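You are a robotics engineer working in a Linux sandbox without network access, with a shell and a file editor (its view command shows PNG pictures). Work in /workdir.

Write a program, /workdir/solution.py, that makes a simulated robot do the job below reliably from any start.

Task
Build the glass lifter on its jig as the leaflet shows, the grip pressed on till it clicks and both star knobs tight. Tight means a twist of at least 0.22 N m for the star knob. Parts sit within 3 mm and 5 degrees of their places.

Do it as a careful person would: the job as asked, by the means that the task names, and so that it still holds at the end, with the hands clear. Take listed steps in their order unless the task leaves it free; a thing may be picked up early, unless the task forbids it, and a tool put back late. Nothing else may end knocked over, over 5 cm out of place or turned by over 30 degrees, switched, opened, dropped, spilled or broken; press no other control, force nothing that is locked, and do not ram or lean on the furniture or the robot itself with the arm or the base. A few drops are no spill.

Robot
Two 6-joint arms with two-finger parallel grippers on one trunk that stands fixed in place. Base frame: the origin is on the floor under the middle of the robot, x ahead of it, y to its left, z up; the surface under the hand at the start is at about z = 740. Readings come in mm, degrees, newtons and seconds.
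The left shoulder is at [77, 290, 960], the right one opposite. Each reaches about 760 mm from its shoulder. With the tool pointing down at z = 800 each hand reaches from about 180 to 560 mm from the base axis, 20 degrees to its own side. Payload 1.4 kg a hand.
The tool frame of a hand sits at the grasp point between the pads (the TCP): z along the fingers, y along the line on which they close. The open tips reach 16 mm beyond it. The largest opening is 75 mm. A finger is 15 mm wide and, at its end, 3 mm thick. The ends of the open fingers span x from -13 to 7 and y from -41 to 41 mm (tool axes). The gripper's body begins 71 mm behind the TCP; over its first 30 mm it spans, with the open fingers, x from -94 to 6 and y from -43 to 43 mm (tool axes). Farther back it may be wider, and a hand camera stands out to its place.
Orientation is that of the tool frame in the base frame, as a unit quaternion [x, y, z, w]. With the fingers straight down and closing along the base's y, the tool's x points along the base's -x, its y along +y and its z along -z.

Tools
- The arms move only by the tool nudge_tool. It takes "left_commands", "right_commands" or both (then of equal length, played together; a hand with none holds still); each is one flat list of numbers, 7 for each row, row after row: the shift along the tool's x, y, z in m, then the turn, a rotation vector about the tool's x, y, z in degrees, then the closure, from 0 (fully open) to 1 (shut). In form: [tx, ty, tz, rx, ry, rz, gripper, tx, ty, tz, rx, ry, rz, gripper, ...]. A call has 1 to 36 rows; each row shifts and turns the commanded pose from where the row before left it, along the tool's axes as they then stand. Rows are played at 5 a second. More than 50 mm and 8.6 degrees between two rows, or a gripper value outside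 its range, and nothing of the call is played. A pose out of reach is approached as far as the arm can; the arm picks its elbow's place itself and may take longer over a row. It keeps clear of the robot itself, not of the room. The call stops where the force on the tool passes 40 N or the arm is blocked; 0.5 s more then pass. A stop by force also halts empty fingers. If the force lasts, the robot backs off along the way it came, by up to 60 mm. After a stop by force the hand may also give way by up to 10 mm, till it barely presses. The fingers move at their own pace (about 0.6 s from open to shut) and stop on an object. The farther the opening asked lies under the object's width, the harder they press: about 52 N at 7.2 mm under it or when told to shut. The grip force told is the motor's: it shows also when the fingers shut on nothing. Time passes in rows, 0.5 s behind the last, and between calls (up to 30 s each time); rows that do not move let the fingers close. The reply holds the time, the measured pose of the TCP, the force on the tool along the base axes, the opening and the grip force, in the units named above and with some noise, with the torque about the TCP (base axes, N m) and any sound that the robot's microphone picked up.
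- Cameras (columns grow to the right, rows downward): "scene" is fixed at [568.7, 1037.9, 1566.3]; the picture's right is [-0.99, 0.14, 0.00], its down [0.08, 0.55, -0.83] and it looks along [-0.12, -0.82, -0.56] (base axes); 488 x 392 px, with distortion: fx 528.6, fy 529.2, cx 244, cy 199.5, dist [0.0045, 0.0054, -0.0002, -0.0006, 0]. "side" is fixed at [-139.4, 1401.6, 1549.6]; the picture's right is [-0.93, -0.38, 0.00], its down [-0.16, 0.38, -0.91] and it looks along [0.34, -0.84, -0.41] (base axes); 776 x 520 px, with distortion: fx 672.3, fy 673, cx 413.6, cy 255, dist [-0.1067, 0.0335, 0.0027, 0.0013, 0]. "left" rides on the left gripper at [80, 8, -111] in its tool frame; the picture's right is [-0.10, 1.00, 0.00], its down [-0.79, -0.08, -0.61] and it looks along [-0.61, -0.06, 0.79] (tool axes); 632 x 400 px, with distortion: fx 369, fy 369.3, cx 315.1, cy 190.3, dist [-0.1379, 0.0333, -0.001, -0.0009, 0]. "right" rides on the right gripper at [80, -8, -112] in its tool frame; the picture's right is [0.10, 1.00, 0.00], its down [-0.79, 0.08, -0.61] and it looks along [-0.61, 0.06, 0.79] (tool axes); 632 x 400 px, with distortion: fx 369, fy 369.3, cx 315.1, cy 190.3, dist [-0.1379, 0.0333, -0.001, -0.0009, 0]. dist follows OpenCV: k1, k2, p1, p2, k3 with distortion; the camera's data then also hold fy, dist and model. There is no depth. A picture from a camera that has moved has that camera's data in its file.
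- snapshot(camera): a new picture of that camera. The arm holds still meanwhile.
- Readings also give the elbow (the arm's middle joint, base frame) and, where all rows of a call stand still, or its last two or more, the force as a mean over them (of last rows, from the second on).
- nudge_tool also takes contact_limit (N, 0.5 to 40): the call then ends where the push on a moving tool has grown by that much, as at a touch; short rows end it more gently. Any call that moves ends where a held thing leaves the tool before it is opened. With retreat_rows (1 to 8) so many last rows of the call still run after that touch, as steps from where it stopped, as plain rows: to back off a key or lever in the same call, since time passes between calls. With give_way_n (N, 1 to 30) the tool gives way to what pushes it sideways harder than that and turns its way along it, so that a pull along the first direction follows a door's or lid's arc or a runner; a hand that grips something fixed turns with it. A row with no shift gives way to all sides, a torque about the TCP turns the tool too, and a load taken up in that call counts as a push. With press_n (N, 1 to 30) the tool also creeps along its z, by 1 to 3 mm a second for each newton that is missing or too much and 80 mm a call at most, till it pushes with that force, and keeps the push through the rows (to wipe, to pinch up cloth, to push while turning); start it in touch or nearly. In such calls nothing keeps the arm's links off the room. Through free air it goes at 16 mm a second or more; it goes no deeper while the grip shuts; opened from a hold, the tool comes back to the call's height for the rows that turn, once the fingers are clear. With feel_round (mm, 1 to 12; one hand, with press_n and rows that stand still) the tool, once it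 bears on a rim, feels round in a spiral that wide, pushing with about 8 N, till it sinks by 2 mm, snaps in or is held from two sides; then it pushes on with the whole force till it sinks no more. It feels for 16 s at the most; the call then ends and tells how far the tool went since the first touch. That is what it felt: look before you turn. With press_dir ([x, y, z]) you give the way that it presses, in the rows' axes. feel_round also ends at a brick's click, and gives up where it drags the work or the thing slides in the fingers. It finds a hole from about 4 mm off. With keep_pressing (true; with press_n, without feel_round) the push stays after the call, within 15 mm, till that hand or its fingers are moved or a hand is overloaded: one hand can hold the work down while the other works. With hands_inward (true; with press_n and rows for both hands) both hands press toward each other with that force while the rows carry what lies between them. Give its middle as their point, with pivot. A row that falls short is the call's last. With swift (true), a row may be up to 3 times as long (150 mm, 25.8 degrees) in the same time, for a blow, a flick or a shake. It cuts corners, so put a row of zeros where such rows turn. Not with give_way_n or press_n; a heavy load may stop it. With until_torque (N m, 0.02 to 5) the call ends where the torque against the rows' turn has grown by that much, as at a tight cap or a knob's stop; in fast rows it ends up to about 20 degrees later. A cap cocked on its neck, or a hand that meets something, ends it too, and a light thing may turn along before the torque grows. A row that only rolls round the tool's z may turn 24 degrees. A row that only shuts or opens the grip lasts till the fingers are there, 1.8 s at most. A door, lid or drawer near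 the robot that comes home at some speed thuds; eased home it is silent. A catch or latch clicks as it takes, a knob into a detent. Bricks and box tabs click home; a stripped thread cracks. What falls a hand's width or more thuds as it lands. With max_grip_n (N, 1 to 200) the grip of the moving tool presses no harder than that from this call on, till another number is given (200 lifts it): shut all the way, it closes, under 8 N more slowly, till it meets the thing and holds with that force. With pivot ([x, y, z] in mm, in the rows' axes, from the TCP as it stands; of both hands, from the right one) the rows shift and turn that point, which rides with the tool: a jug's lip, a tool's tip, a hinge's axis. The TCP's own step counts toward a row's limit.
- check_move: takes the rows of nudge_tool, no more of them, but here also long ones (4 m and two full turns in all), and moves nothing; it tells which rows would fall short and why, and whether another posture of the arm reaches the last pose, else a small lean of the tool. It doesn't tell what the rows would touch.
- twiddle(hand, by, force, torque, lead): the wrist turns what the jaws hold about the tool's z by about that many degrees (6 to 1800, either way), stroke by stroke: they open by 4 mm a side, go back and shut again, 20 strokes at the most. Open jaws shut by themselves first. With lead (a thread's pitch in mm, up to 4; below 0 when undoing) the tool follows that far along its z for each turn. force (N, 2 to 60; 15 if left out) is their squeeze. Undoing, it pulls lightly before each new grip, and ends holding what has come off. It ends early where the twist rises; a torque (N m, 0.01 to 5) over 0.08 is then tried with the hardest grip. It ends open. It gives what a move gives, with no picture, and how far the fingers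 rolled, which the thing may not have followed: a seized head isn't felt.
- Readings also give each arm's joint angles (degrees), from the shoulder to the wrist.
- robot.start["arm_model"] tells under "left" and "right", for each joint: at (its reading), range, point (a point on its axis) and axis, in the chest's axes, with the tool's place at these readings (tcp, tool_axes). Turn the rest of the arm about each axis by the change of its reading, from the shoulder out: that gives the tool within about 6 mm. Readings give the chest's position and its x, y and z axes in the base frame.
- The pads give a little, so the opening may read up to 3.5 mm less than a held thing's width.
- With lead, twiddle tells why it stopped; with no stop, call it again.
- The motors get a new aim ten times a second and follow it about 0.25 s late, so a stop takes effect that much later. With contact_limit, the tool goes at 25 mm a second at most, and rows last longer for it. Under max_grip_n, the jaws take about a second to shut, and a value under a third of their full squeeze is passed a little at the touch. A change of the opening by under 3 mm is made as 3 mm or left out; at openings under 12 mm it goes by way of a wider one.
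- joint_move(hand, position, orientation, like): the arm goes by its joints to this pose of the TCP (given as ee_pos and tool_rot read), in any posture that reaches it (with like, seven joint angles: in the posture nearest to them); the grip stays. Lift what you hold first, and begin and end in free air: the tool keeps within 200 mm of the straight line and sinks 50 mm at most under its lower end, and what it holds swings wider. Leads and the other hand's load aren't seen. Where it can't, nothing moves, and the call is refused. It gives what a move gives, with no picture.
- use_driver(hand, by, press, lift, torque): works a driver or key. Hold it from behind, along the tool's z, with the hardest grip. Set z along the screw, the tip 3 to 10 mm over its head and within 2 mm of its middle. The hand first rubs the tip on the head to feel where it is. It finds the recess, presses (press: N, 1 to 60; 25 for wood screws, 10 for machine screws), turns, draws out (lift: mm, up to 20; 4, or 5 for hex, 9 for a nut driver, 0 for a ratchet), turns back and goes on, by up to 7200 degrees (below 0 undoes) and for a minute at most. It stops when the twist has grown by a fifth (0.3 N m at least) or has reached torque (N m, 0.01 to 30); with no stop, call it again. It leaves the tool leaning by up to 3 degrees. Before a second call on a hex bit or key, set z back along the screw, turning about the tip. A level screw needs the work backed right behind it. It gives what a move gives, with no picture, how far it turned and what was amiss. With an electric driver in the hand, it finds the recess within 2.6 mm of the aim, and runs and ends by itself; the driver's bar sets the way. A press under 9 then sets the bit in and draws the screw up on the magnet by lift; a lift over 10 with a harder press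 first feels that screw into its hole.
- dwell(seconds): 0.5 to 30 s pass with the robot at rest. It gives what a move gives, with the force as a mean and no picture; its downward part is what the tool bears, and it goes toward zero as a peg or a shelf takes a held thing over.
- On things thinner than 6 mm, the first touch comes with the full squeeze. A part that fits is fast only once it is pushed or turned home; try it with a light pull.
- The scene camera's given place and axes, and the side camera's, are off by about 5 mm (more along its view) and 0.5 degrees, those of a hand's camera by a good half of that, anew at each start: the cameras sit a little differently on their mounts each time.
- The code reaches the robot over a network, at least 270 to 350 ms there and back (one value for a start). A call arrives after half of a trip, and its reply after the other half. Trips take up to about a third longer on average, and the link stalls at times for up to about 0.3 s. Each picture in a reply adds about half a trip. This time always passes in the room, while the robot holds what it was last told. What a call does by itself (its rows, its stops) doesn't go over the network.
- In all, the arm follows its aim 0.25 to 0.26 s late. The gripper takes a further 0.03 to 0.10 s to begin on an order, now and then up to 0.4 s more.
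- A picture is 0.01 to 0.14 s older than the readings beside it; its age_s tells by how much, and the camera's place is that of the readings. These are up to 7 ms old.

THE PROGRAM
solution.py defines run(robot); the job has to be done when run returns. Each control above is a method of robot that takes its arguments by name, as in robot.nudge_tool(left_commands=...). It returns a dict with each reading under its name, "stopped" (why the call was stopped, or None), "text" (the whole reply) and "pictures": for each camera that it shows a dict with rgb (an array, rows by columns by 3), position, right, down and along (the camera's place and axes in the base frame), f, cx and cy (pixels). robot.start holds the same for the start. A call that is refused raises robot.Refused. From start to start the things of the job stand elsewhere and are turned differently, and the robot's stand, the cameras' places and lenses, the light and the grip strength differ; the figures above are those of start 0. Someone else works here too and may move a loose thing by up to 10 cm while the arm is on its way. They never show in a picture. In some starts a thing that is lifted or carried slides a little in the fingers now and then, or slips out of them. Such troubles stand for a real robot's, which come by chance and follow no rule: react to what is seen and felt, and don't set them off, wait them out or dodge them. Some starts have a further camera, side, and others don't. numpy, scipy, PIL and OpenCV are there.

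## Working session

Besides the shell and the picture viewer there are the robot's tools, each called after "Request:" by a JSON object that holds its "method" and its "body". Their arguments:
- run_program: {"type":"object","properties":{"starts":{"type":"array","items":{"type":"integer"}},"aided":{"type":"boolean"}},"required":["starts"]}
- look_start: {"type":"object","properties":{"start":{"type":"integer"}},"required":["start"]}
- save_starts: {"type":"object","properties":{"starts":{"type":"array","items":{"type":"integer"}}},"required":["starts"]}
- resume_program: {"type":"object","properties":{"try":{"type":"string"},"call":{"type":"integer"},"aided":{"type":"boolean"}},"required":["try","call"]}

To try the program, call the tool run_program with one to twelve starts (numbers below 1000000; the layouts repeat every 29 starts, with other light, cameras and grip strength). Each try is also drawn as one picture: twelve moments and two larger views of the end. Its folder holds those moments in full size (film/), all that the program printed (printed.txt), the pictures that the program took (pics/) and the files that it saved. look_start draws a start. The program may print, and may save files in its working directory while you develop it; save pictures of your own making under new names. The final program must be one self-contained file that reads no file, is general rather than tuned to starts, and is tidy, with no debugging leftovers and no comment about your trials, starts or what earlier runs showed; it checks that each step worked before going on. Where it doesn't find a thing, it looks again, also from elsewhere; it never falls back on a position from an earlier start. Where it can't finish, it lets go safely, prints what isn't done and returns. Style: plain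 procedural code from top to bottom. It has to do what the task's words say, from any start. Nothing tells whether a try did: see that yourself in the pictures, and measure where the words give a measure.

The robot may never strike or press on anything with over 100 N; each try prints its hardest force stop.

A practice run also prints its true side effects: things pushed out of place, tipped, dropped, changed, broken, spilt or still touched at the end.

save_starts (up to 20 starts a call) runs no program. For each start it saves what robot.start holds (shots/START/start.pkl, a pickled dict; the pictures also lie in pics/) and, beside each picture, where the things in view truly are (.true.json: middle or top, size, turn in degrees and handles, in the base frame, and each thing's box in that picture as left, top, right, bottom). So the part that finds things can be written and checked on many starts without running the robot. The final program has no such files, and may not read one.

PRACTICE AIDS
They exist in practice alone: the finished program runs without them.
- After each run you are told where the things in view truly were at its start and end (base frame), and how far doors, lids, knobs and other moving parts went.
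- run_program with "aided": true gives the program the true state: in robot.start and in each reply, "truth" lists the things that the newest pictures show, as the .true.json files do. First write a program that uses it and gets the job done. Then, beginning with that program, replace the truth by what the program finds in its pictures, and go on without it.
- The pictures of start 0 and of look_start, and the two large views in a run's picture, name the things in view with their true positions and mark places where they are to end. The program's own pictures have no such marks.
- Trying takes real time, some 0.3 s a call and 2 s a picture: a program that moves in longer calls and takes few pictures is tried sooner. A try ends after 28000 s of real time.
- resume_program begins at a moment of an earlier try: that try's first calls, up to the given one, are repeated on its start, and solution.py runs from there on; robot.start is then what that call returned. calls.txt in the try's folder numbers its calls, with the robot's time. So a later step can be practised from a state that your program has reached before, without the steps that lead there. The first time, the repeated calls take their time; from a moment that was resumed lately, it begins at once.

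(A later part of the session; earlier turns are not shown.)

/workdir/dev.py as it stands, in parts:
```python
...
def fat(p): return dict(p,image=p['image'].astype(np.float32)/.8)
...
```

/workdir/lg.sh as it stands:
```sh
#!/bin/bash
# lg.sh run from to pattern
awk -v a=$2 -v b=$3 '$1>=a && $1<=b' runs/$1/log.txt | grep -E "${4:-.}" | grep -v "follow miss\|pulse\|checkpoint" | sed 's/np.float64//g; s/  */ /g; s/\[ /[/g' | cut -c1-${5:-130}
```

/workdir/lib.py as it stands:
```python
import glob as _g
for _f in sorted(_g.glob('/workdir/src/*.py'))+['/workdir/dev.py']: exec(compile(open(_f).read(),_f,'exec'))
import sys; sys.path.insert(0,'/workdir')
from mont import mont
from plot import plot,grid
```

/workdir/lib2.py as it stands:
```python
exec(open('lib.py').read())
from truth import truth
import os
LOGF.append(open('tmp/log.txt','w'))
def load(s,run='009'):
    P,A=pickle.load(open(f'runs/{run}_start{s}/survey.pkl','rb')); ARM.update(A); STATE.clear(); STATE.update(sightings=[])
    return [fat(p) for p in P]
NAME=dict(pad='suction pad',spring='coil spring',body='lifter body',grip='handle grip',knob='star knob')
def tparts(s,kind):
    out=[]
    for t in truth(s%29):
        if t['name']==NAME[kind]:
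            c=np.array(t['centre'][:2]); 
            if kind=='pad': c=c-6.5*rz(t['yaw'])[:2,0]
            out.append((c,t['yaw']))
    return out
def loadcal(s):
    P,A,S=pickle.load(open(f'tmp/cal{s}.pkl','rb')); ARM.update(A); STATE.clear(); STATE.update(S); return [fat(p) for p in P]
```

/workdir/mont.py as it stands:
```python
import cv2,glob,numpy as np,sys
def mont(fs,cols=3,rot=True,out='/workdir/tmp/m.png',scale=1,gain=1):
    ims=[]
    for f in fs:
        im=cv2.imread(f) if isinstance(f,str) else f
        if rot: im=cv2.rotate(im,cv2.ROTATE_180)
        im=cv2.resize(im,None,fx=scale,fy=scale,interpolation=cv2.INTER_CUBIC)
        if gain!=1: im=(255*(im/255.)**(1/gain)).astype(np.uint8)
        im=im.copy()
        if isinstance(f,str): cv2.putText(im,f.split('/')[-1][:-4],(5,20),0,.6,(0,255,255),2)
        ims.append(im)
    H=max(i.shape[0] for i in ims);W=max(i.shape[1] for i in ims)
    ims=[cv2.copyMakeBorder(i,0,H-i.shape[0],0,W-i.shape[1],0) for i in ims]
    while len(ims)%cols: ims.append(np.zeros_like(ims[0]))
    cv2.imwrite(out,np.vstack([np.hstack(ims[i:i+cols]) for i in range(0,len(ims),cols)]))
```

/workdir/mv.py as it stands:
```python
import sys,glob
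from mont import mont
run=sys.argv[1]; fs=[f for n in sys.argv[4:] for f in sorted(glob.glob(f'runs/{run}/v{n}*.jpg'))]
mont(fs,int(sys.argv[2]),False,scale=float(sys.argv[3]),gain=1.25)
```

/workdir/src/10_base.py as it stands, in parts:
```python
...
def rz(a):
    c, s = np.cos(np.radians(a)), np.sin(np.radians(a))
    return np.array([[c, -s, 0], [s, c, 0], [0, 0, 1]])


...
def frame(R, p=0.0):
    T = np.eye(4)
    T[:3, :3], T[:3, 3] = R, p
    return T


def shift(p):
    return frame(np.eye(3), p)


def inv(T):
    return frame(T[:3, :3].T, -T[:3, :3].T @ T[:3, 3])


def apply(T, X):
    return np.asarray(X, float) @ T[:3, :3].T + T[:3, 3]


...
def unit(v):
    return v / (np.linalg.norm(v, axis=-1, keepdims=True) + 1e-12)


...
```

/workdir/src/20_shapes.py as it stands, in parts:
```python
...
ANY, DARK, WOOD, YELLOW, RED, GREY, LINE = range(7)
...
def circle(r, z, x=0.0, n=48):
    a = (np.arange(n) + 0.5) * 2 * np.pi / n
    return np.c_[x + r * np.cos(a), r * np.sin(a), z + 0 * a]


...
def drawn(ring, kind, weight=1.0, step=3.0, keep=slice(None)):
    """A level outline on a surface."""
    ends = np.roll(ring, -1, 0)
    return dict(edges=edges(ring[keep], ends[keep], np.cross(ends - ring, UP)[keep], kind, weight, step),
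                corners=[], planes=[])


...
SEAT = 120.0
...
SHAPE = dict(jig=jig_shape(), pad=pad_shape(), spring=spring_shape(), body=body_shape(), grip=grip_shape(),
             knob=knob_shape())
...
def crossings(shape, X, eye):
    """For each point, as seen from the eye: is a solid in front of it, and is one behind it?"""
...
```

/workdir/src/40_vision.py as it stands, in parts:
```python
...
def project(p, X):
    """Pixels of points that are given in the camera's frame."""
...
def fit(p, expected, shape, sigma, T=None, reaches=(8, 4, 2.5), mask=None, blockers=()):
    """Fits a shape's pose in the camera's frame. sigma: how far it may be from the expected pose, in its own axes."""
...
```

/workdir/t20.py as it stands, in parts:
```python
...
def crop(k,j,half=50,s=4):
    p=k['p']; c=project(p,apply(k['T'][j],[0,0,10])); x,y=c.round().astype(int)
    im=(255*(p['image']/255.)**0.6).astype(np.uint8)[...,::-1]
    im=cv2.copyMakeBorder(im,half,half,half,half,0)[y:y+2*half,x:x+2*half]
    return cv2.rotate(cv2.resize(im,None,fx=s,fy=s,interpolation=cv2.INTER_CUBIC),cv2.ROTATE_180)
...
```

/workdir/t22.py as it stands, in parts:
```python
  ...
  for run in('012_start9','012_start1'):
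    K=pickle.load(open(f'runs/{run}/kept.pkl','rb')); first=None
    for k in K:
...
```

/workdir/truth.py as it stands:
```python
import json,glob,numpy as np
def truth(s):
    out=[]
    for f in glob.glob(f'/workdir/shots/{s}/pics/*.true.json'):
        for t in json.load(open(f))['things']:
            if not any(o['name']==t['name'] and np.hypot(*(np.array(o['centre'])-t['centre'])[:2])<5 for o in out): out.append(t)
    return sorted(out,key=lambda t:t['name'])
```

```bash
cd /workdir && for s in 31 40; do echo == $s; ./lg.sh 022_start$s 0 9999 "held spring|##|placed|plan spring|closed|pressed" 110 | awk '/plan body/{exit} /plan spring/{f=1} f{print}' | head -40; done 2>&1 | sed 's/\] \[.*/]/' | head -70; grep -h "held spring" runs/022_start*/log.txt | sed 's/  */ /g; s/\[ /[/g' | awk '{print $(NF-1), $NF}' | sort -n | head -20 | tr '\n' ';'
```

```text
== 31
133 347.5 plan spring -1 0.09 right 0.0 False
140 365.6 right closed 24.0 error [0.68 0.33 0.58 -0.32 -0.1 0.05] after [0.62 0.27 0.52 -0.31 -0.11 0.04]
142 368.5 right held spring 24.0 [1.86 0.31 1.05 0.12 -0.45 -0. ] 0.77 44
144 374.4 right held spring 24.0 [0.01 -0.07 -0. 0.01 -0.04 -0. ] 0.83 48
147 380.4 right held spring 24.0 [0.52 0.14 -0.04 0.42 -1.66 -0.01] 0.84 48
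152 387.1 right held spring 24.0 [0.14 0.14 -0.01 0.56 -0.5 0.01] 0.77 43
153 391.8 right pressed 0 [-1.3 -0.68 -3.01 -0.24 -0.56 0.04]
156 397.5 spring placed [-2.1 -0.4 0.1 0. -0.1 0. ] 0.88 74
156 397.5 plan spring 1 0.66 right 8.0 False
162 414.1 right closed 24.3 error [0.75 0.04 -0.12 -0.01 0.31 -0.09] after [0.76 0.04 -0.11 -0.01 0.31 -0.09]
164 416.9 right held spring 24.3 [-0.06 0.24 -0.32 0.05 -1.09 -0.01] 0.88 56
166 422.6 right held spring 24.3 [0.11 -0.02 0.03 -0. -0.07 0. ] 0.83 52
169 428.9 right held spring 24.3 [-2.97 -0.01 5.35 0.25 -8. -0.01] 0.74 48
174 435.9 right held spring 24.3 [0. -0. 0.02 0.01 0.04 0. ] 0.73 48
175 435.9 right held spring 24.3 [3.16 1.34 5.04 0.02 -16.12 0. ] 0.73 48
175 435.9 ## slipped spring 24.3 [396.27 -65.47 808.3 ]
178 441.3 ## awry [-0.42 0.09 9.58 0.53 -25.73 0.04] 0.84
180 448.1 right held spring 24.3 [0.21 -0.39 3.92 0.05 -7.9 0.02] 0.73 50
185 460.4 plan spring 1 1.03 right 8.0 False
194 482.4 right closed 24.3 error [-0.29 -0.01 0.48 -0.01 -0.12 -0.16] after [-1.1 0.03 0.09 -0.01 -0.25 -0.17
196 485.3 right held spring 24.3 [1.19 0.46 0.5 0.21 -0.8 -0.03] 0.86 53
198 491.2 right held spring 24.3 [1.1 -0.44 0.39 -0.3 -1.12 0.03] 0.8 49
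201 497.8 right held spring 24.3 [-0.42 1.75 2.9 0.22 -7.96 -0.01] 0.72 50
204 501.7 right held spring 24.3 [0.85 0.07 3.94 -0.16 -8.23 -0.02] 0.76 54
204 501.7 ## slipped spring 24.3 [401.27 -66.84 809.72]
207 506.2 ## awry [3.42 2.01 9.28 -0.26 -25.84 -0.03] 0.85
209 512.6 right held spring 24.3 [-0.64 -0.95 3.95 0.06 -0.44 0.02] 0.77 51
214 524.1 plan spring 1 0.88 right 0.0 False
220 539.0 right closed 24.6 error [0.08 0.02 -0.39 0.02 0.2 0.22] after [0.1 -0.02 -0.13 0.01 0.19 0.22]
222 541.9 right held spring 24.6 [0.36 0.31 0.04 -0.29 -0.77 -0. ] 0.86 52
224 547.6 right held spring 24.3 [-0. -0.51 -0.12 -0.15 -0.68 0. ] 0.81 50
227 553.9 right held spring 24.3 [-0.03 -0.04 -0.02 0. -0. 0. ] 0.75 47
229 556.0 right held spring 24.3 [-1.57 -0.05 2.99 -0.09 -0.04 -0. ] 0.77 49
234 562.7 right held spring 24.3 [1.89 0.13 -0.2 -0.25 -16.4 -0.04] 0.73 46
238 568.2 right held spring 24.3 [3.9 -1.53 1.88 0.17 -8.02 0.07] 0.78 46
238 568.2 ## slipped spring 24.3 [400.01 -66.74 804.06]
241 572.7 ## awry [3.56 -0.88 4.1 -0.59 -26.17 -0.12] 0.84
243 579.1 right held spring 24.3 [-0.38 0.71 8.14 -0.1 -8.02 -0.06] 0.79 53
275 688.2 ## elif carry(h, thing, grasp, stop, place):
== 40
 83 227.6 plan spring 1 0.75 left 16.0 False
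 90 245.3 left closed 24.5 error [0.46 0.17 0.6 0.01 0.33 -0.12] after [-0.09 0.19 0.45 0.01 0.26 -0.12]
 92 248.2 left held spring 24.5 [0.35 -0.42 -0.14 0.27 -1.37 -0.07] 0.89 55
 94 253.8 left held spring 24.5 [0.04 0.21 -0. 0.01 -0.11 -0. ] 0.83 51
 97 260.8 left held spring 24.5 [0.07 0.19 0.03 0.01 -0.08 -0. ] 0.78 49
100 264.4 left held spring 24.5 [-0.2 -0.54 -0.28 0.38 -0.6 -0.1 ] 0.85 53
104 269.5 left held spring 24.5 [-0.05 0.07 -0.04 0.01 -0.06 -0. ] 0.77 49
106 271.7 left held spring 24.5 [0.01 -0.04 0. 0.01 -0.03 -0. ] 0.78 48
107 276.6 left pressed 0 [-0.15 -0.42 1.44 0.32 0.3 -0.06]
110 282.3 spring placed [-0.9 1.1 -0.2 0. -0.1 0. ] 0.63 52
110 282.3 plan spring -1 2.58 right 35.0 False
119 308.4 right closed 24.7 error [0.51 0.26 0.35 0.19 0.09 -0.34] after [0.44 0.27 0.33 0.19 0.08 -0.34]
121 311.3 right held spring 24.7 [-1.93 1.47 0.67 0.43 0.02 -0.3 ] 0.75 49
123 318.2 right held spring 24.7 [-1.96 0.08 0.91 -0.54 16.18 0.51] 0.84 31
123 318.2 ## slipped spring 24.7 [486.64 -189.34 829.15]
126 322.9 ## awry [-2.88 1.44 2.07 -0.37 14.94 0.36] 0.77
128 328.5 right held spring 24.7 [-0.33 -0.09 2.78 0.04 -15.84 -0.04] 0.71 49
132 340.8 ## found [452.58 -329.6 739.74] 0.25
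132 340.8 plan spring -1 0.08 right 0.0 False
141 360.8 right closed 24.0 error [0.85 -0.14 0.04 0.05 0.19 0.35] after [0.85 -0.12 0.04 0.05 0.19 0.37]
143 363.7 right held spring 24.0 [0.03 0.74 -0.2 0.11 -0.91 0. ] 0.95 56
145 372.3 right held spring 24.0 [-0.03 -0.02 -0. 0.01 0.06 0. ] 0.91 54
148 378.4 right held spring 24.0 [-0.05 -0.16 -0.01 -0. 0.02 0. ] 0.84 49
151 382.0 right held spring 24.0 [-0.04 -0.04 0. 0.01 0.06 0. ] 0.81 47
152 386.5 right pressed 0 [0.75 0.42 1.67 0.25 -0.24 0.04]
155 392.1 spring placed [-1.2 0.8 0.2 -0. 0.1 0. ] 0.77 65
161 406.2 right closed 21.6 error [0.41 -0.67 -0.49 0.04 -0.1 0.07] after [0.42 -0.64 -0.43 0.03 -0.1 0.07]
191 457.7 right pressed 0 [0.39 -3.01 -1.35 -0.7 -0.11 -0.05]
194 463.3 body placed [-0.1 0.3 -1.5 0.1 -0.1 0.1] 0.86 162
0.71 49;0.72 50;0.73 46;0.73 48;0.73 48;0.73 50;0.73 51;0.74 45;0.74 48;0.74 54;0.75 47;0.75 49;0.75 51;0.76 46;0.76 50;0.76 51;0.76 51;0.76 51;0.76 54;0.76 54;
```

```bash
cd /workdir && cat > crop.py <<'EOF'
import sys,glob,cv2
from mont import mont
# crop.py cols scale x0 y0 x1 y1 run:prefix ...
cols,scale,x0,y0,x1,y1=int(sys.argv[1]),float(sys.argv[2]),*map(int,sys.argv[3:7]); ims=[]
for a in sys.argv[7:]:
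    run,ps=a.split(':')
    for n in ps.split(','):
        for f in sorted(glob.glob(f'runs/{run}/v{n}*.jpg')):
            im=cv2.resize(cv2.imread(f)[y0:y1,x0:x1],None,fx=scale,fy=scale,interpolation=cv2.INTER_CUBIC); cv2.putText(im,run[4:]+' '+f.split('/')[-1][:-4],(5,16),0,.5,(0,255,255),1); ims.append(im)
mont(ims,cols,False,gain=1.25)
EOF
python crop.py 4 1.5 350 270 600 500 022_start31:164_held,166_held,169_held,175_held,178,180_held,224_held,238_held 022_start40:121_held,123_held,126,128_held
```

```text
(no output)
```

View /workdir/tmp/m.png

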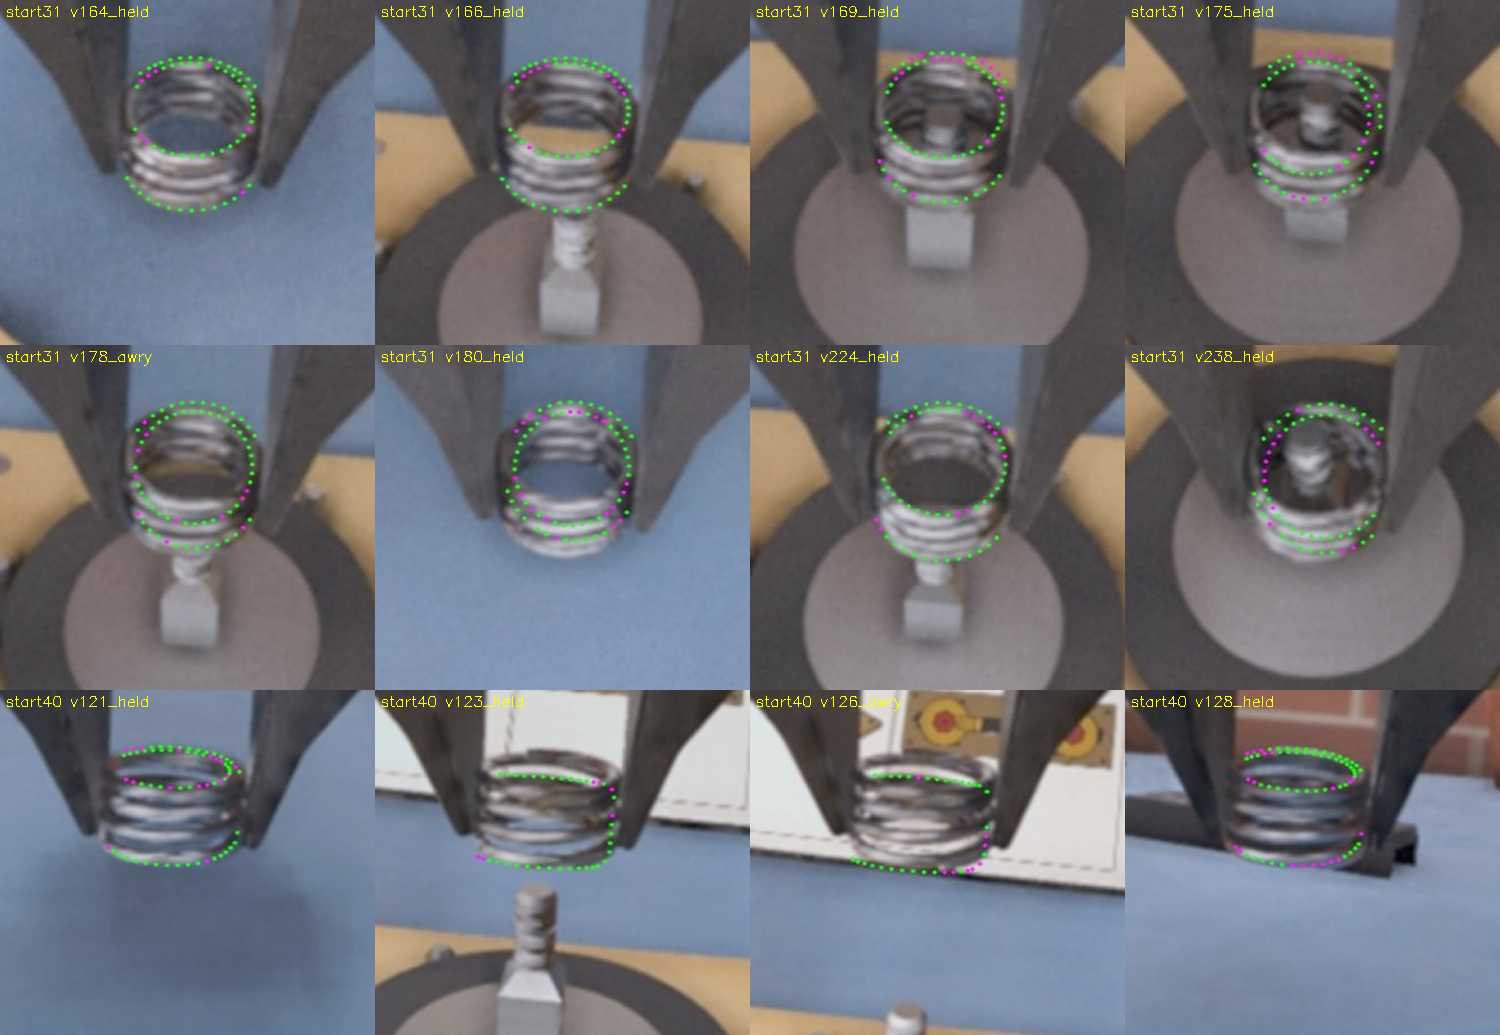

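```bash
cd /workdir && ./lg.sh 022_start31 238 300 . 140 | grep -v route | head -30; ls runs/022_start31 | tail -22 | tr '\n' ' '; echo; ./lg.sh 022_start36 150 400 . 140 | tail -32
```

```text
238 568.2 right held spring 24.3 [3.9 -1.53 1.88 0.17 -8.02 0.07] 0.78 46
238 568.2 ## slipped spring 24.3 [400.01 -66.74 804.06] [400.01 -66.74 804.06]
241 572.7 ## awry [3.56 -0.88 4.1 -0.59 -26.17 -0.12] 0.84
241 572.7 right best turn 0.58
243 579.1 right held spring 24.3 [-0.38 0.71 8.14 -0.1 -8.02 -0.06] 0.79 53
270 667.4 reply nudge_tool ['heard: thud', 'stopped in row 15 (right hand): the held thing left the tool; the commanded pose is now the meas
270 672.1 right stopped: stopped in row 15 (right hand): the held thing left the tool; the commanded pose is now the measured one
275 688.2 ## elif carry(h, thing, grasp, stop, place):
v227_held.jpg v227_jig.jpg v229_held.jpg v229_jig.jpg v234_held.jpg v234_jig.jpg v238_held.jpg v239_slip.jpg v241_awry.jpg v243_held.jpg v247_search.jpg v250_search.jpg v252_search.jpg v254_search.jpg v257_search.jpg v260_search.jpg v262_search.jpg v265_search.jpg v267_search.jpg v269_search.jpg v273_search.jpg v275_search.jpg 
233 553.4 left route 3 0.0
235 560.6 left held spring 24.6 [-0.06 0.05 -0.04 -0.01 0.01 0.01] 0.88 58
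235 560.6 left jig [-2.07 1.47 -1.5 1.17 0.16 -0.03] 0.81 274
235 560.6 left work [-0.04 -0.46 0.05 -0.01 0.02 0.17] 0.74 171
235 560.6 left bring 0 [0.45 -1.76 -27.15 -0.85 0.49 -0.43]
238 566.3 left held spring 24.6 [0.05 -0.01 0.05 -0.01 0.08 0.01] 0.82 56
238 566.3 left jig [-3.48 2. 0.07 1.13 0.14 -0.16] 0.79 254
238 566.3 left work [-0.05 -0.1 0.01 -0.01 -0.02 0.02] 0.64 135
238 566.3 left bring 1 [1.29 -0.97 1.93 -0.14 -0.4 -0.21]
243 572.8 left held spring 24.6 [-0.07 -0.09 -0.04 -0.52 0.01 0.44] 0.77 52
243 572.8 left jig [-3.28 2.75 -2.1 1.26 0.07 -0.13] 0.8 250
243 572.8 left work [0.03 0.07 0.03 -0.01 -0.02 -0.02] 0.6 130
243 572.8 left bring 2 [-0.5 0.22 -2.39 -0.06 1.06 0.54]
244 577.6 left insert [0.51 1.12 0.23 0.19 0.27 0.28] [-0.7, 0.1, 0.7]
244 577.6 left pressed 0 [0.51 1.12 0.23 0.19 0.27 0.28] [-0.7, 0.1, 0.7]
247 583.2 left jig [-3.39 2.74 -2.09 0.9 0.1 -0.17] 0.77 260
247 583.2 left work [0.27 -0.68 0.03 -0. -0.01 0.27] 0.69 129
247 583.2 spring placed [-0.8 -1.8 0.1 0. 0. -0. ] 0.91 45
247 583.2 plan body 0 7.36 right 35.0 False
247 583.2 left route 1 1.13
248 590.4 right route 1 7.51
250 596.8 right look body [-0.31 -1.75 2.04 0.35 -0.1 -0.48] 0.8 198
252 600.4 right look body [1.81 -1.56 2.89 0.29 -0.34 -0.19] 0.88 155
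255 608.4 right closed 21.6 error [0.18 0.35 -0.23 0.07 0.31 -0.42] after [-0.06 -0.01 -0.19 0.14 0.25 -0.48]
257 611.3 right held body 21.6 [-0.31 0.26 0.04 -0.41 0.02 0.13] 0.81 75
257 611.3 right best turn 1.35
257 611.3 right route 3 9.0
259 618.2 right held body 21.6 [-0.09 -0.11 -0.07 0.12 -0.13 0.03] 0.89 80
259 618.2 right jig [4.01 -3.76 3.4 0.22 -0.34 0.15] 0.85 78
259 618.2 right work [-0.63 0.55 -0.01 0. 0.01 0.05] 0.58 11
259 618.2 right bring 0 [1.77 3.25 -30.7 0.48 0.29 0.58]
259 618.2 ## ^^^^
```

```bash
cd /workdir && python mv.py 022_start31 3 0.53 243_held 247 250 252 254 257 260 269 273; ./lg.sh 022_start36 0 233 "##|plan|gather|rake|placed" 140
```

```text
 30 87.0 gather grip 608.06 inf inf None
 30 87.0 rake grip -2.24 right [-1. 0.06 0. ] 50.0
 39 141.7 gather grip 566.34 inf inf None
 39 141.7 rake grip 0.57 right [-1. 0.04 0. ] 10.0
 51 166.4 gather grip 558.8 inf inf None
 51 166.4 plan pad 1 2.2 left 23.0 False
 75 225.1 pad placed [0.2 0.9 1.2 0.7 -0. -0. ] 0.88 136
 75 225.1 plan pad -1 1.48 right 16.0 False
 99 284.0 pad placed [4.5 -0.4 1. -0.1 0.7 -0.2] 0.8 133
 99 284.0 plan pad -1 0.59 right 16.0 False
140 355.5 pad placed [-0.8 -8.3 4.3 -4.8 -1.7 2.6] 0.84 140
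140 355.5 plan pad -1 0.74 right 16.0 False
194 465.4 pad placed [1.2 0. 1.1 -0.2 -0.1 -0.8] 0.92 157
194 465.4 plan spring -1 0.59 right 16.0 False
219 518.3 spring placed [-0.6 -1.3 0. -0.1 -0.1 -0. ] 0.74 63
219 518.3 plan spring 1 4.39 left 40.0 False
```

View /workdir/tmp/m.png

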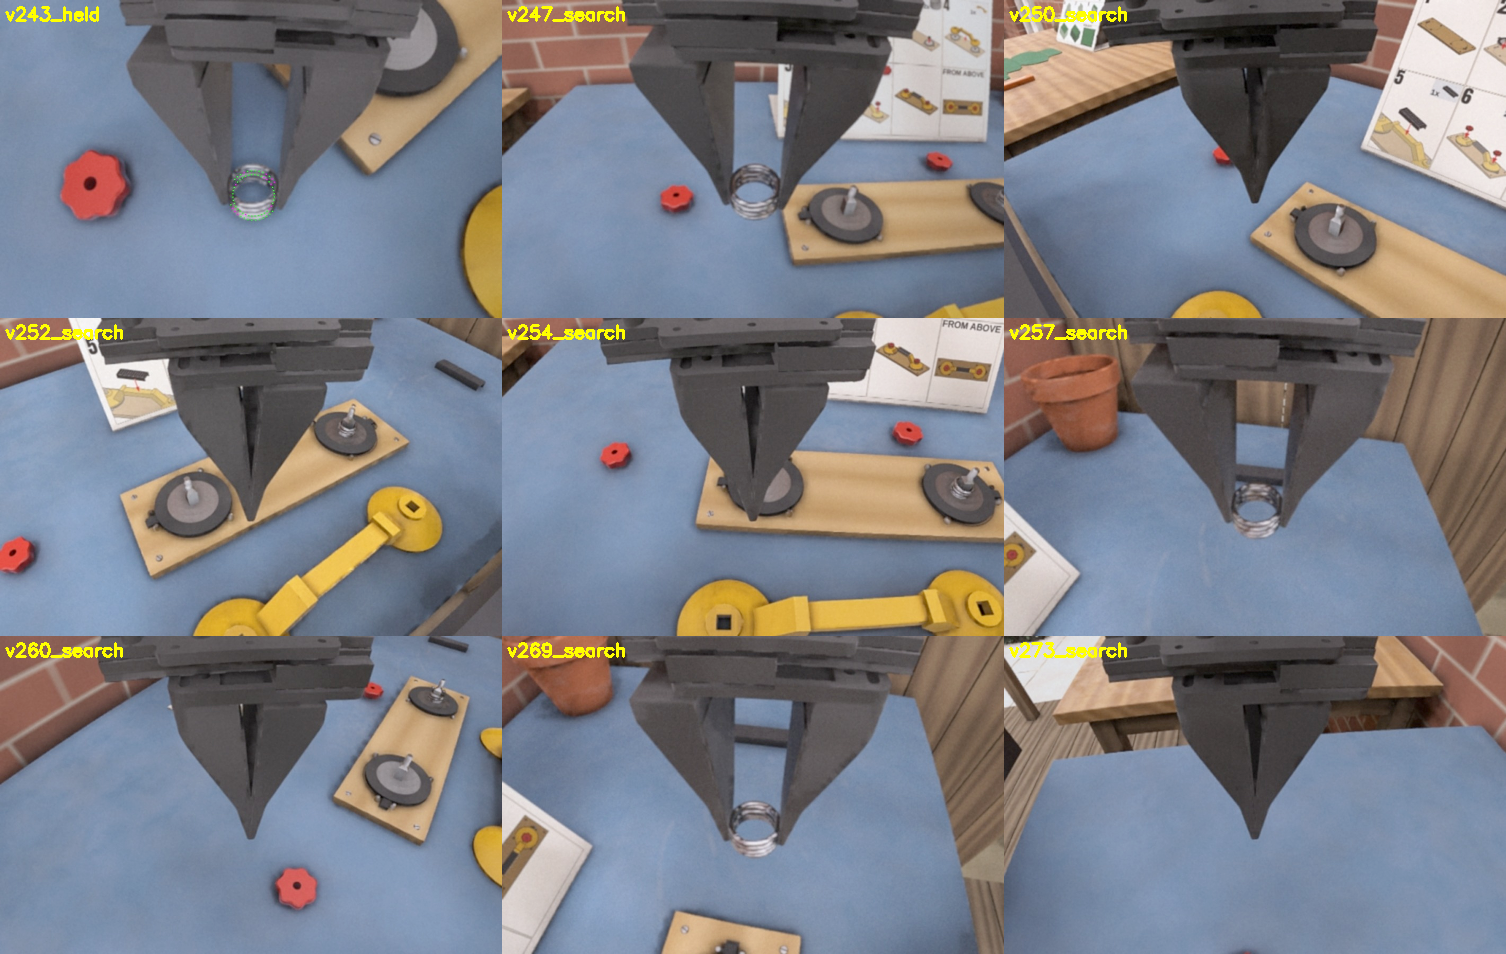

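```bash
cd /workdir && ./lg.sh 022_start36 75 140 "held|jig|bring|insert|pressed|placed" 140; python mv.py 022_start36 2 0.8 099_jig 099_placed 140_jig 140_placed
```

```text
 75 225.1 left jig [-1.01 0.28 -2.68 0.52 -0.05 0.06] 0.99 95
 75 225.1 pad placed [0.2 0.9 1.2 0.7 -0. -0. ] 0.88 136
 85 251.4 right held pad 11.4 [-2.07 0.07 0.32 -0.18 -0. -0.3 ] 0.93 123
 88 262.9 right held pad 11.4 [0.72 0.13 2.64 0.28 -0.6 0.67] 0.78 112
 88 262.9 right jig [-0.27 -4.88 3.54 0.13 -0.24 -0.22] 0.91 96
 88 262.9 right bring 0 [3.87 1.22 -13.36 -0.38 0.35 0.59]
 91 269.5 right held pad 11.4 [-0. -0.06 0.02 0.01 -0.05 -0.09] 0.79 112
 91 269.5 right jig [1.85 -4.37 3.84 0.04 -0.21 -0.08] 0.93 87
 91 269.5 right bring 1 [0.16 2.21 0.69 -0.02 -0.34 -0. ]
 94 273.0 right held pad 11.4 [-0.01 -0.01 0.03 0.04 -0.02 -0.1 ] 0.76 108
 94 273.0 right jig [1.25 -5.08 3.23 -0.01 -0.07 0.01] 0.96 91
 94 273.0 right bring 2 [0.57 -0.19 0.47 -0.66 -0.35 0.05]
 95 276.4 right insert [1.47 1. -0.76 0.47 -0.51 0.07] [1.5, 0.8, 3.6]
 96 278.3 right pressed 0 [0.98 0.83 -0.06 0.49 -0.59 0.06] [-2.7, -0.3, 2.3]
 99 284.0 right jig [6.96 -6.82 3.42 0.11 0.15 -0.01] 0.82 125
 99 284.0 pad placed [4.5 -0.4 1. -0.1 0.7 -0.2] 0.8 133
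111 309.6 right held pad 11.4 [-0.77 0.21 1.63 0.05 -0.59 -0.27] 0.96 135
113 312.5 right held pad 11.4 [0.04 -0.03 -0.07 0.02 0.04 0.06] 0.96 135
113 312.5 right jig [1.04 -2.04 0.6 0.34 0.01 0.2 ] 0.96 103
113 312.5 right bring 0 [2.97 1.7 -20.31 0.21 0.2 0.36]
116 318.5 right held pad 11.4 [0.34 -0.03 -0.55 -0.09 0.05 -0.3 ] 0.86 123
116 318.5 right jig [1.98 2.34 5.33 -0.64 -0.07 0.44] 0.72 80
116 318.5 right bring 1 [-1.52 1.97 6.86 0.38 -1.68 0.01]
121 324.9 right held pad 11.4 [-0.11 0. 0.06 0.03 0.11 0.01] 0.91 129
121 324.9 right jig [0.41 -2.49 0.7 0.26 0.06 0.25] 0.98 124
121 324.9 right bring 2 [3.91 -1.65 -4.53 -0.46 -0.78 0.3 ]
125 330.0 right held pad 11.4 [-0.01 0. -0.03 0.01 -0. -0.01] 0.92 130
125 330.0 right jig [0.57 1.37 3.78 -1.63 -0.76 0.99] 0.77 85
125 330.0 right bring 3 [-2.29 0.12 3.47 1.02 -2.04 0.32]
129 334.9 right held pad 11.4 [0.01 0.01 0.03 -0.01 0.15 0.03] 0.93 130
129 334.9 right jig [2.12 1.93 5.34 -0.69 -0.11 0.26] 0.71 82
129 334.9 right bring 4 [-1.83 1.34 5.29 0.21 -1.71 -1.07]
136 348.2 right insert [4.7 0.26 -3.12 0.05 -0.95 -0.14] [0.2, -0.3, 1.4]
137 350.0 right pressed 0 [5.2 0.37 -2.88 0.07 -1.01 -0.13] [1.8, 0.4, 3.1]
140 355.5 right jig [1.13 -1.77 1.07 0.61 0.12 -0.24] 0.82 105
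140 355.5 pad placed [-0.8 -8.3 4.3 -4.8 -1.7 2.6] 0.84 140
```

View /workdir/tmp/m.png

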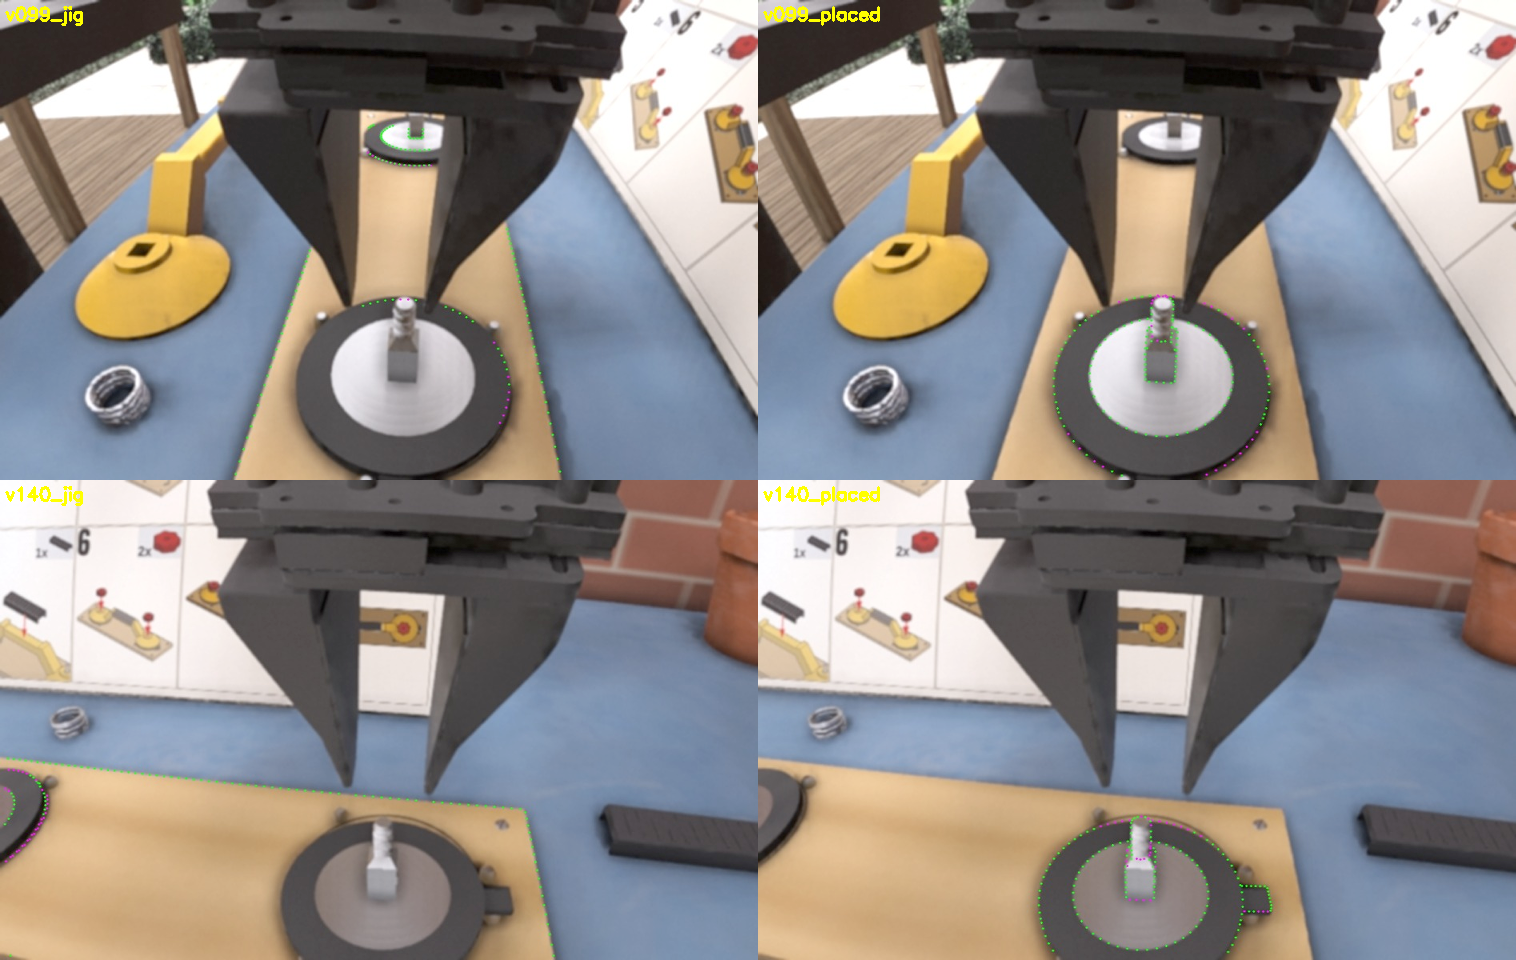

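```bash
cd /workdir && cat > t31.py <<'EOF'
exec(open('lib2.py').read())
from mont import mont
import glob
ims=[]
for d in sorted(glob.glob('runs/022_start*')):
    K=pickle.load(open(d+'/kept.pkl','rb'))
    for k in K:
        if k['name']=='jig' and k['arm']['held'] and k['arm']['held']['kind']=='pad':
            p=fat(k['p']); T=k['T'][0]
            held=inv(T)@inv(k['arm']['mount'])@k['arm']['in hand']
            if held[2,3]<22: continue
            end=np.sign(held[0,3]); T=T@frame(rz(180*(end<0)),[end*SEAT,0,0])
            eye=inv(T)[:3,3]
            for a in (125,-125,17,-17):
                c=49.5*rz(a)[:,0]
                u=project(p,apply(T,c+[0,0,3]))
                hid=crossings(SHAPE['pad'],apply(inv(k['arm']['in hand'])@k['arm']['mount']@T,np.array([c+[0,0,0],c+[0,0,7],c+[4,0,3],c+[-4,0,3],c+[0,4,3],c+[0,-4,3]])),(inv(k['arm']['in hand'])@k['arm']['mount'])[:3,3])[0].any()
                if hid or not(20<u[0]<610 and 20<u[1]<380) or p['mask'][int(u[1]),int(u[0])]: continue
                x0,y0=int(u[0])-16,int(u[1])-16; S=7
                im=cv2.resize(np.clip(p['image'][y0:y0+32,x0:x0+32],0,255).astype(np.uint8)[...,::-1],None,fx=S,fy=S,interpolation=cv2.INTER_CUBIC)
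                for r,z,col in ((3.5,0,(0,255,0)),(1.5,7,(0,0,255))):
                    for q in project(p,apply(T,c+circle(r,z,n=12))): cv2.circle(im,tuple(((q-[x0,y0]+.5)*S).astype(int).tolist()),1,col,-1)
                im=cv2.rotate(im,cv2.ROTATE_180).copy(); cv2.putText(im,'%d eye %d %d %d'%(a,*(eye-c)),(2,12),0,.45,(0,0,0),1)
                ims.append(im)
print(len(ims))
mont(ims[::max(1,len(ims)//24)][:24],6,False,gain=1.1)
EOF
python t31.py
```

```text
37
```

View /workdir/tmp/m.png

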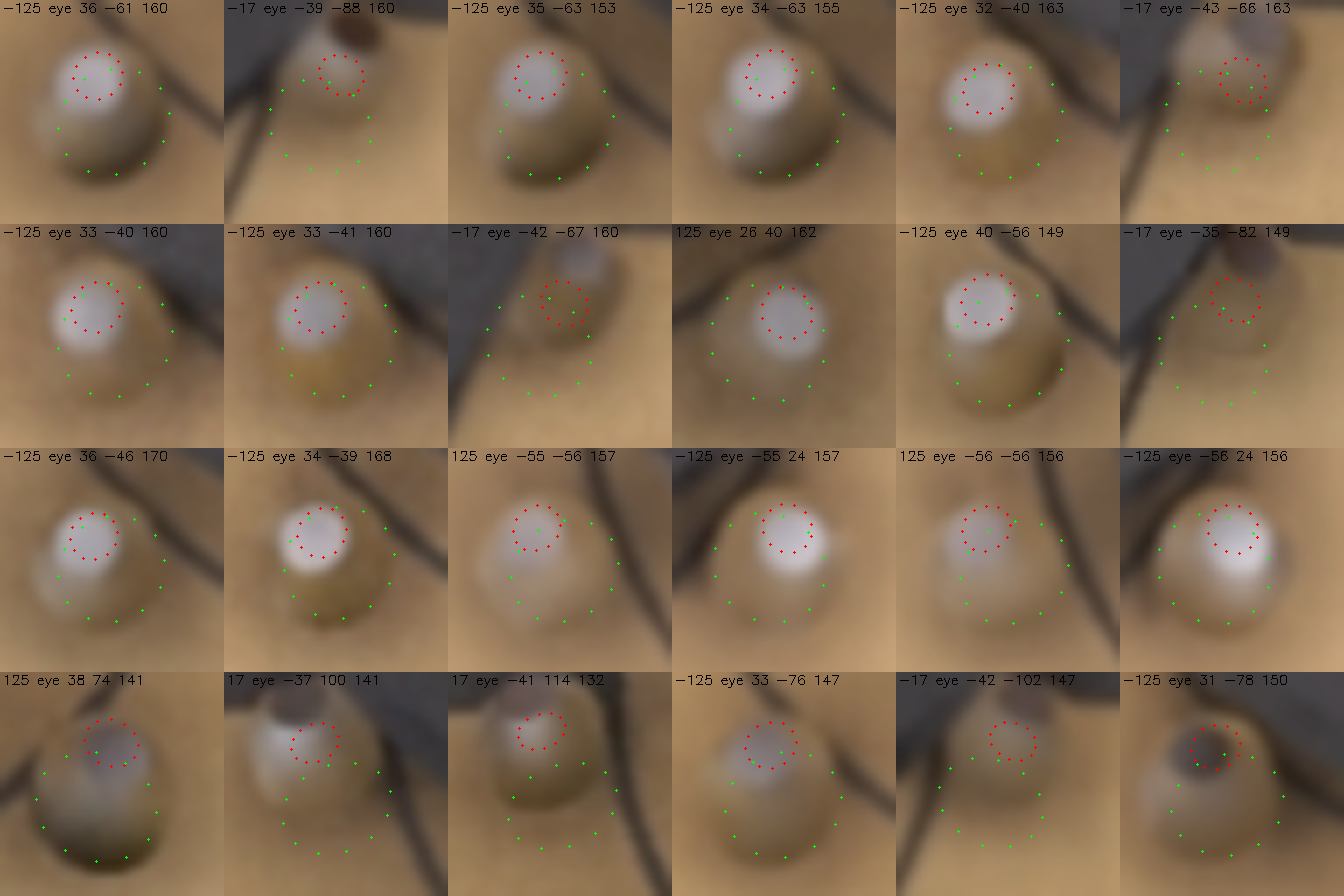

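```bash
cd /workdir && cat > t31.py <<'EOF'
exec(open('lib2.py').read())
import glob
top=drawn(circle(2.1,0,n=12),GREY,1.0,1.0)
rows={125:[],12:[]}
for d in sorted(glob.glob('runs/02[12]_start*')):
    K=pickle.load(open(d+'/kept.pkl','rb'))
    for k in K:
        if k['name']=='jig' and k['arm']['held'] and k['arm']['held']['kind'] in('pad','spring'):
            p=fat(k['p']); T=k['T'][0]; H=inv(k['arm']['mount'])@k['arm']['in hand']
            held=inv(T)@H
            end=np.sign(held[0,3]); T=T@frame(rz(180*(end<0)),[end*SEAT,0,0])
            if k['arm']['held']['kind']=='spring' and abs(inv(T)[1,3])<40: continue
            eye=inv(T)[:3,3]
            for a in (125,-125,12,-12):
                c=49.8*rz(a)[:,0]+[0,0,6.5]
                m=fit(p,T@shift(c),top,[2,2,.01,.01,.01,.01],None,(4,3,2.5),None,[(H,SHAPE[k['arm']['held']['kind']])])
                if m['count']>=9:
                    X=(inv(T)@m['T'])[:3,3]*[1,np.sign(a),1]; e=eye*[1,np.sign(a),1]
                    rows[abs(a)].append((X,unit(e-X),m['score']))
for a,R in rows.items():
    w=np.ones(len(R))
    for it in range(6):
        A=sum(wi*(np.eye(3)-np.outer(v,v)) for (X,v,s),wi in zip(R,w)); b=sum(wi*(np.eye(3)-np.outer(v,v))@X for (X,v,s),wi in zip(R,w))
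        c=np.linalg.solve(A,b); r=np.array([np.linalg.norm((np.eye(3)-np.outer(v,v))@(X-c)) for X,v,s in R]); w=1/(1+(r/.5)**2)
    print(a,len(R),c,np.hypot(*c[:2]),np.degrees(np.arctan2(c[1],c[0])),np.percentile(r,[50,75,90]),np.sqrt(np.diag(np.linalg.inv(A)))*.4)
EOF
python t31.py
```

```text
125 178 [-28.78  40.93   5.96] 50.03207931254186 125.11179035585084 [0.33 0.46 0.93] [0.04 0.04 0.1 ]
12 212 [48.78 10.73  5.77] 49.94959351028853 12.399363507811682 [0.29 0.57 0.88] [0.04 0.04 0.07]
```

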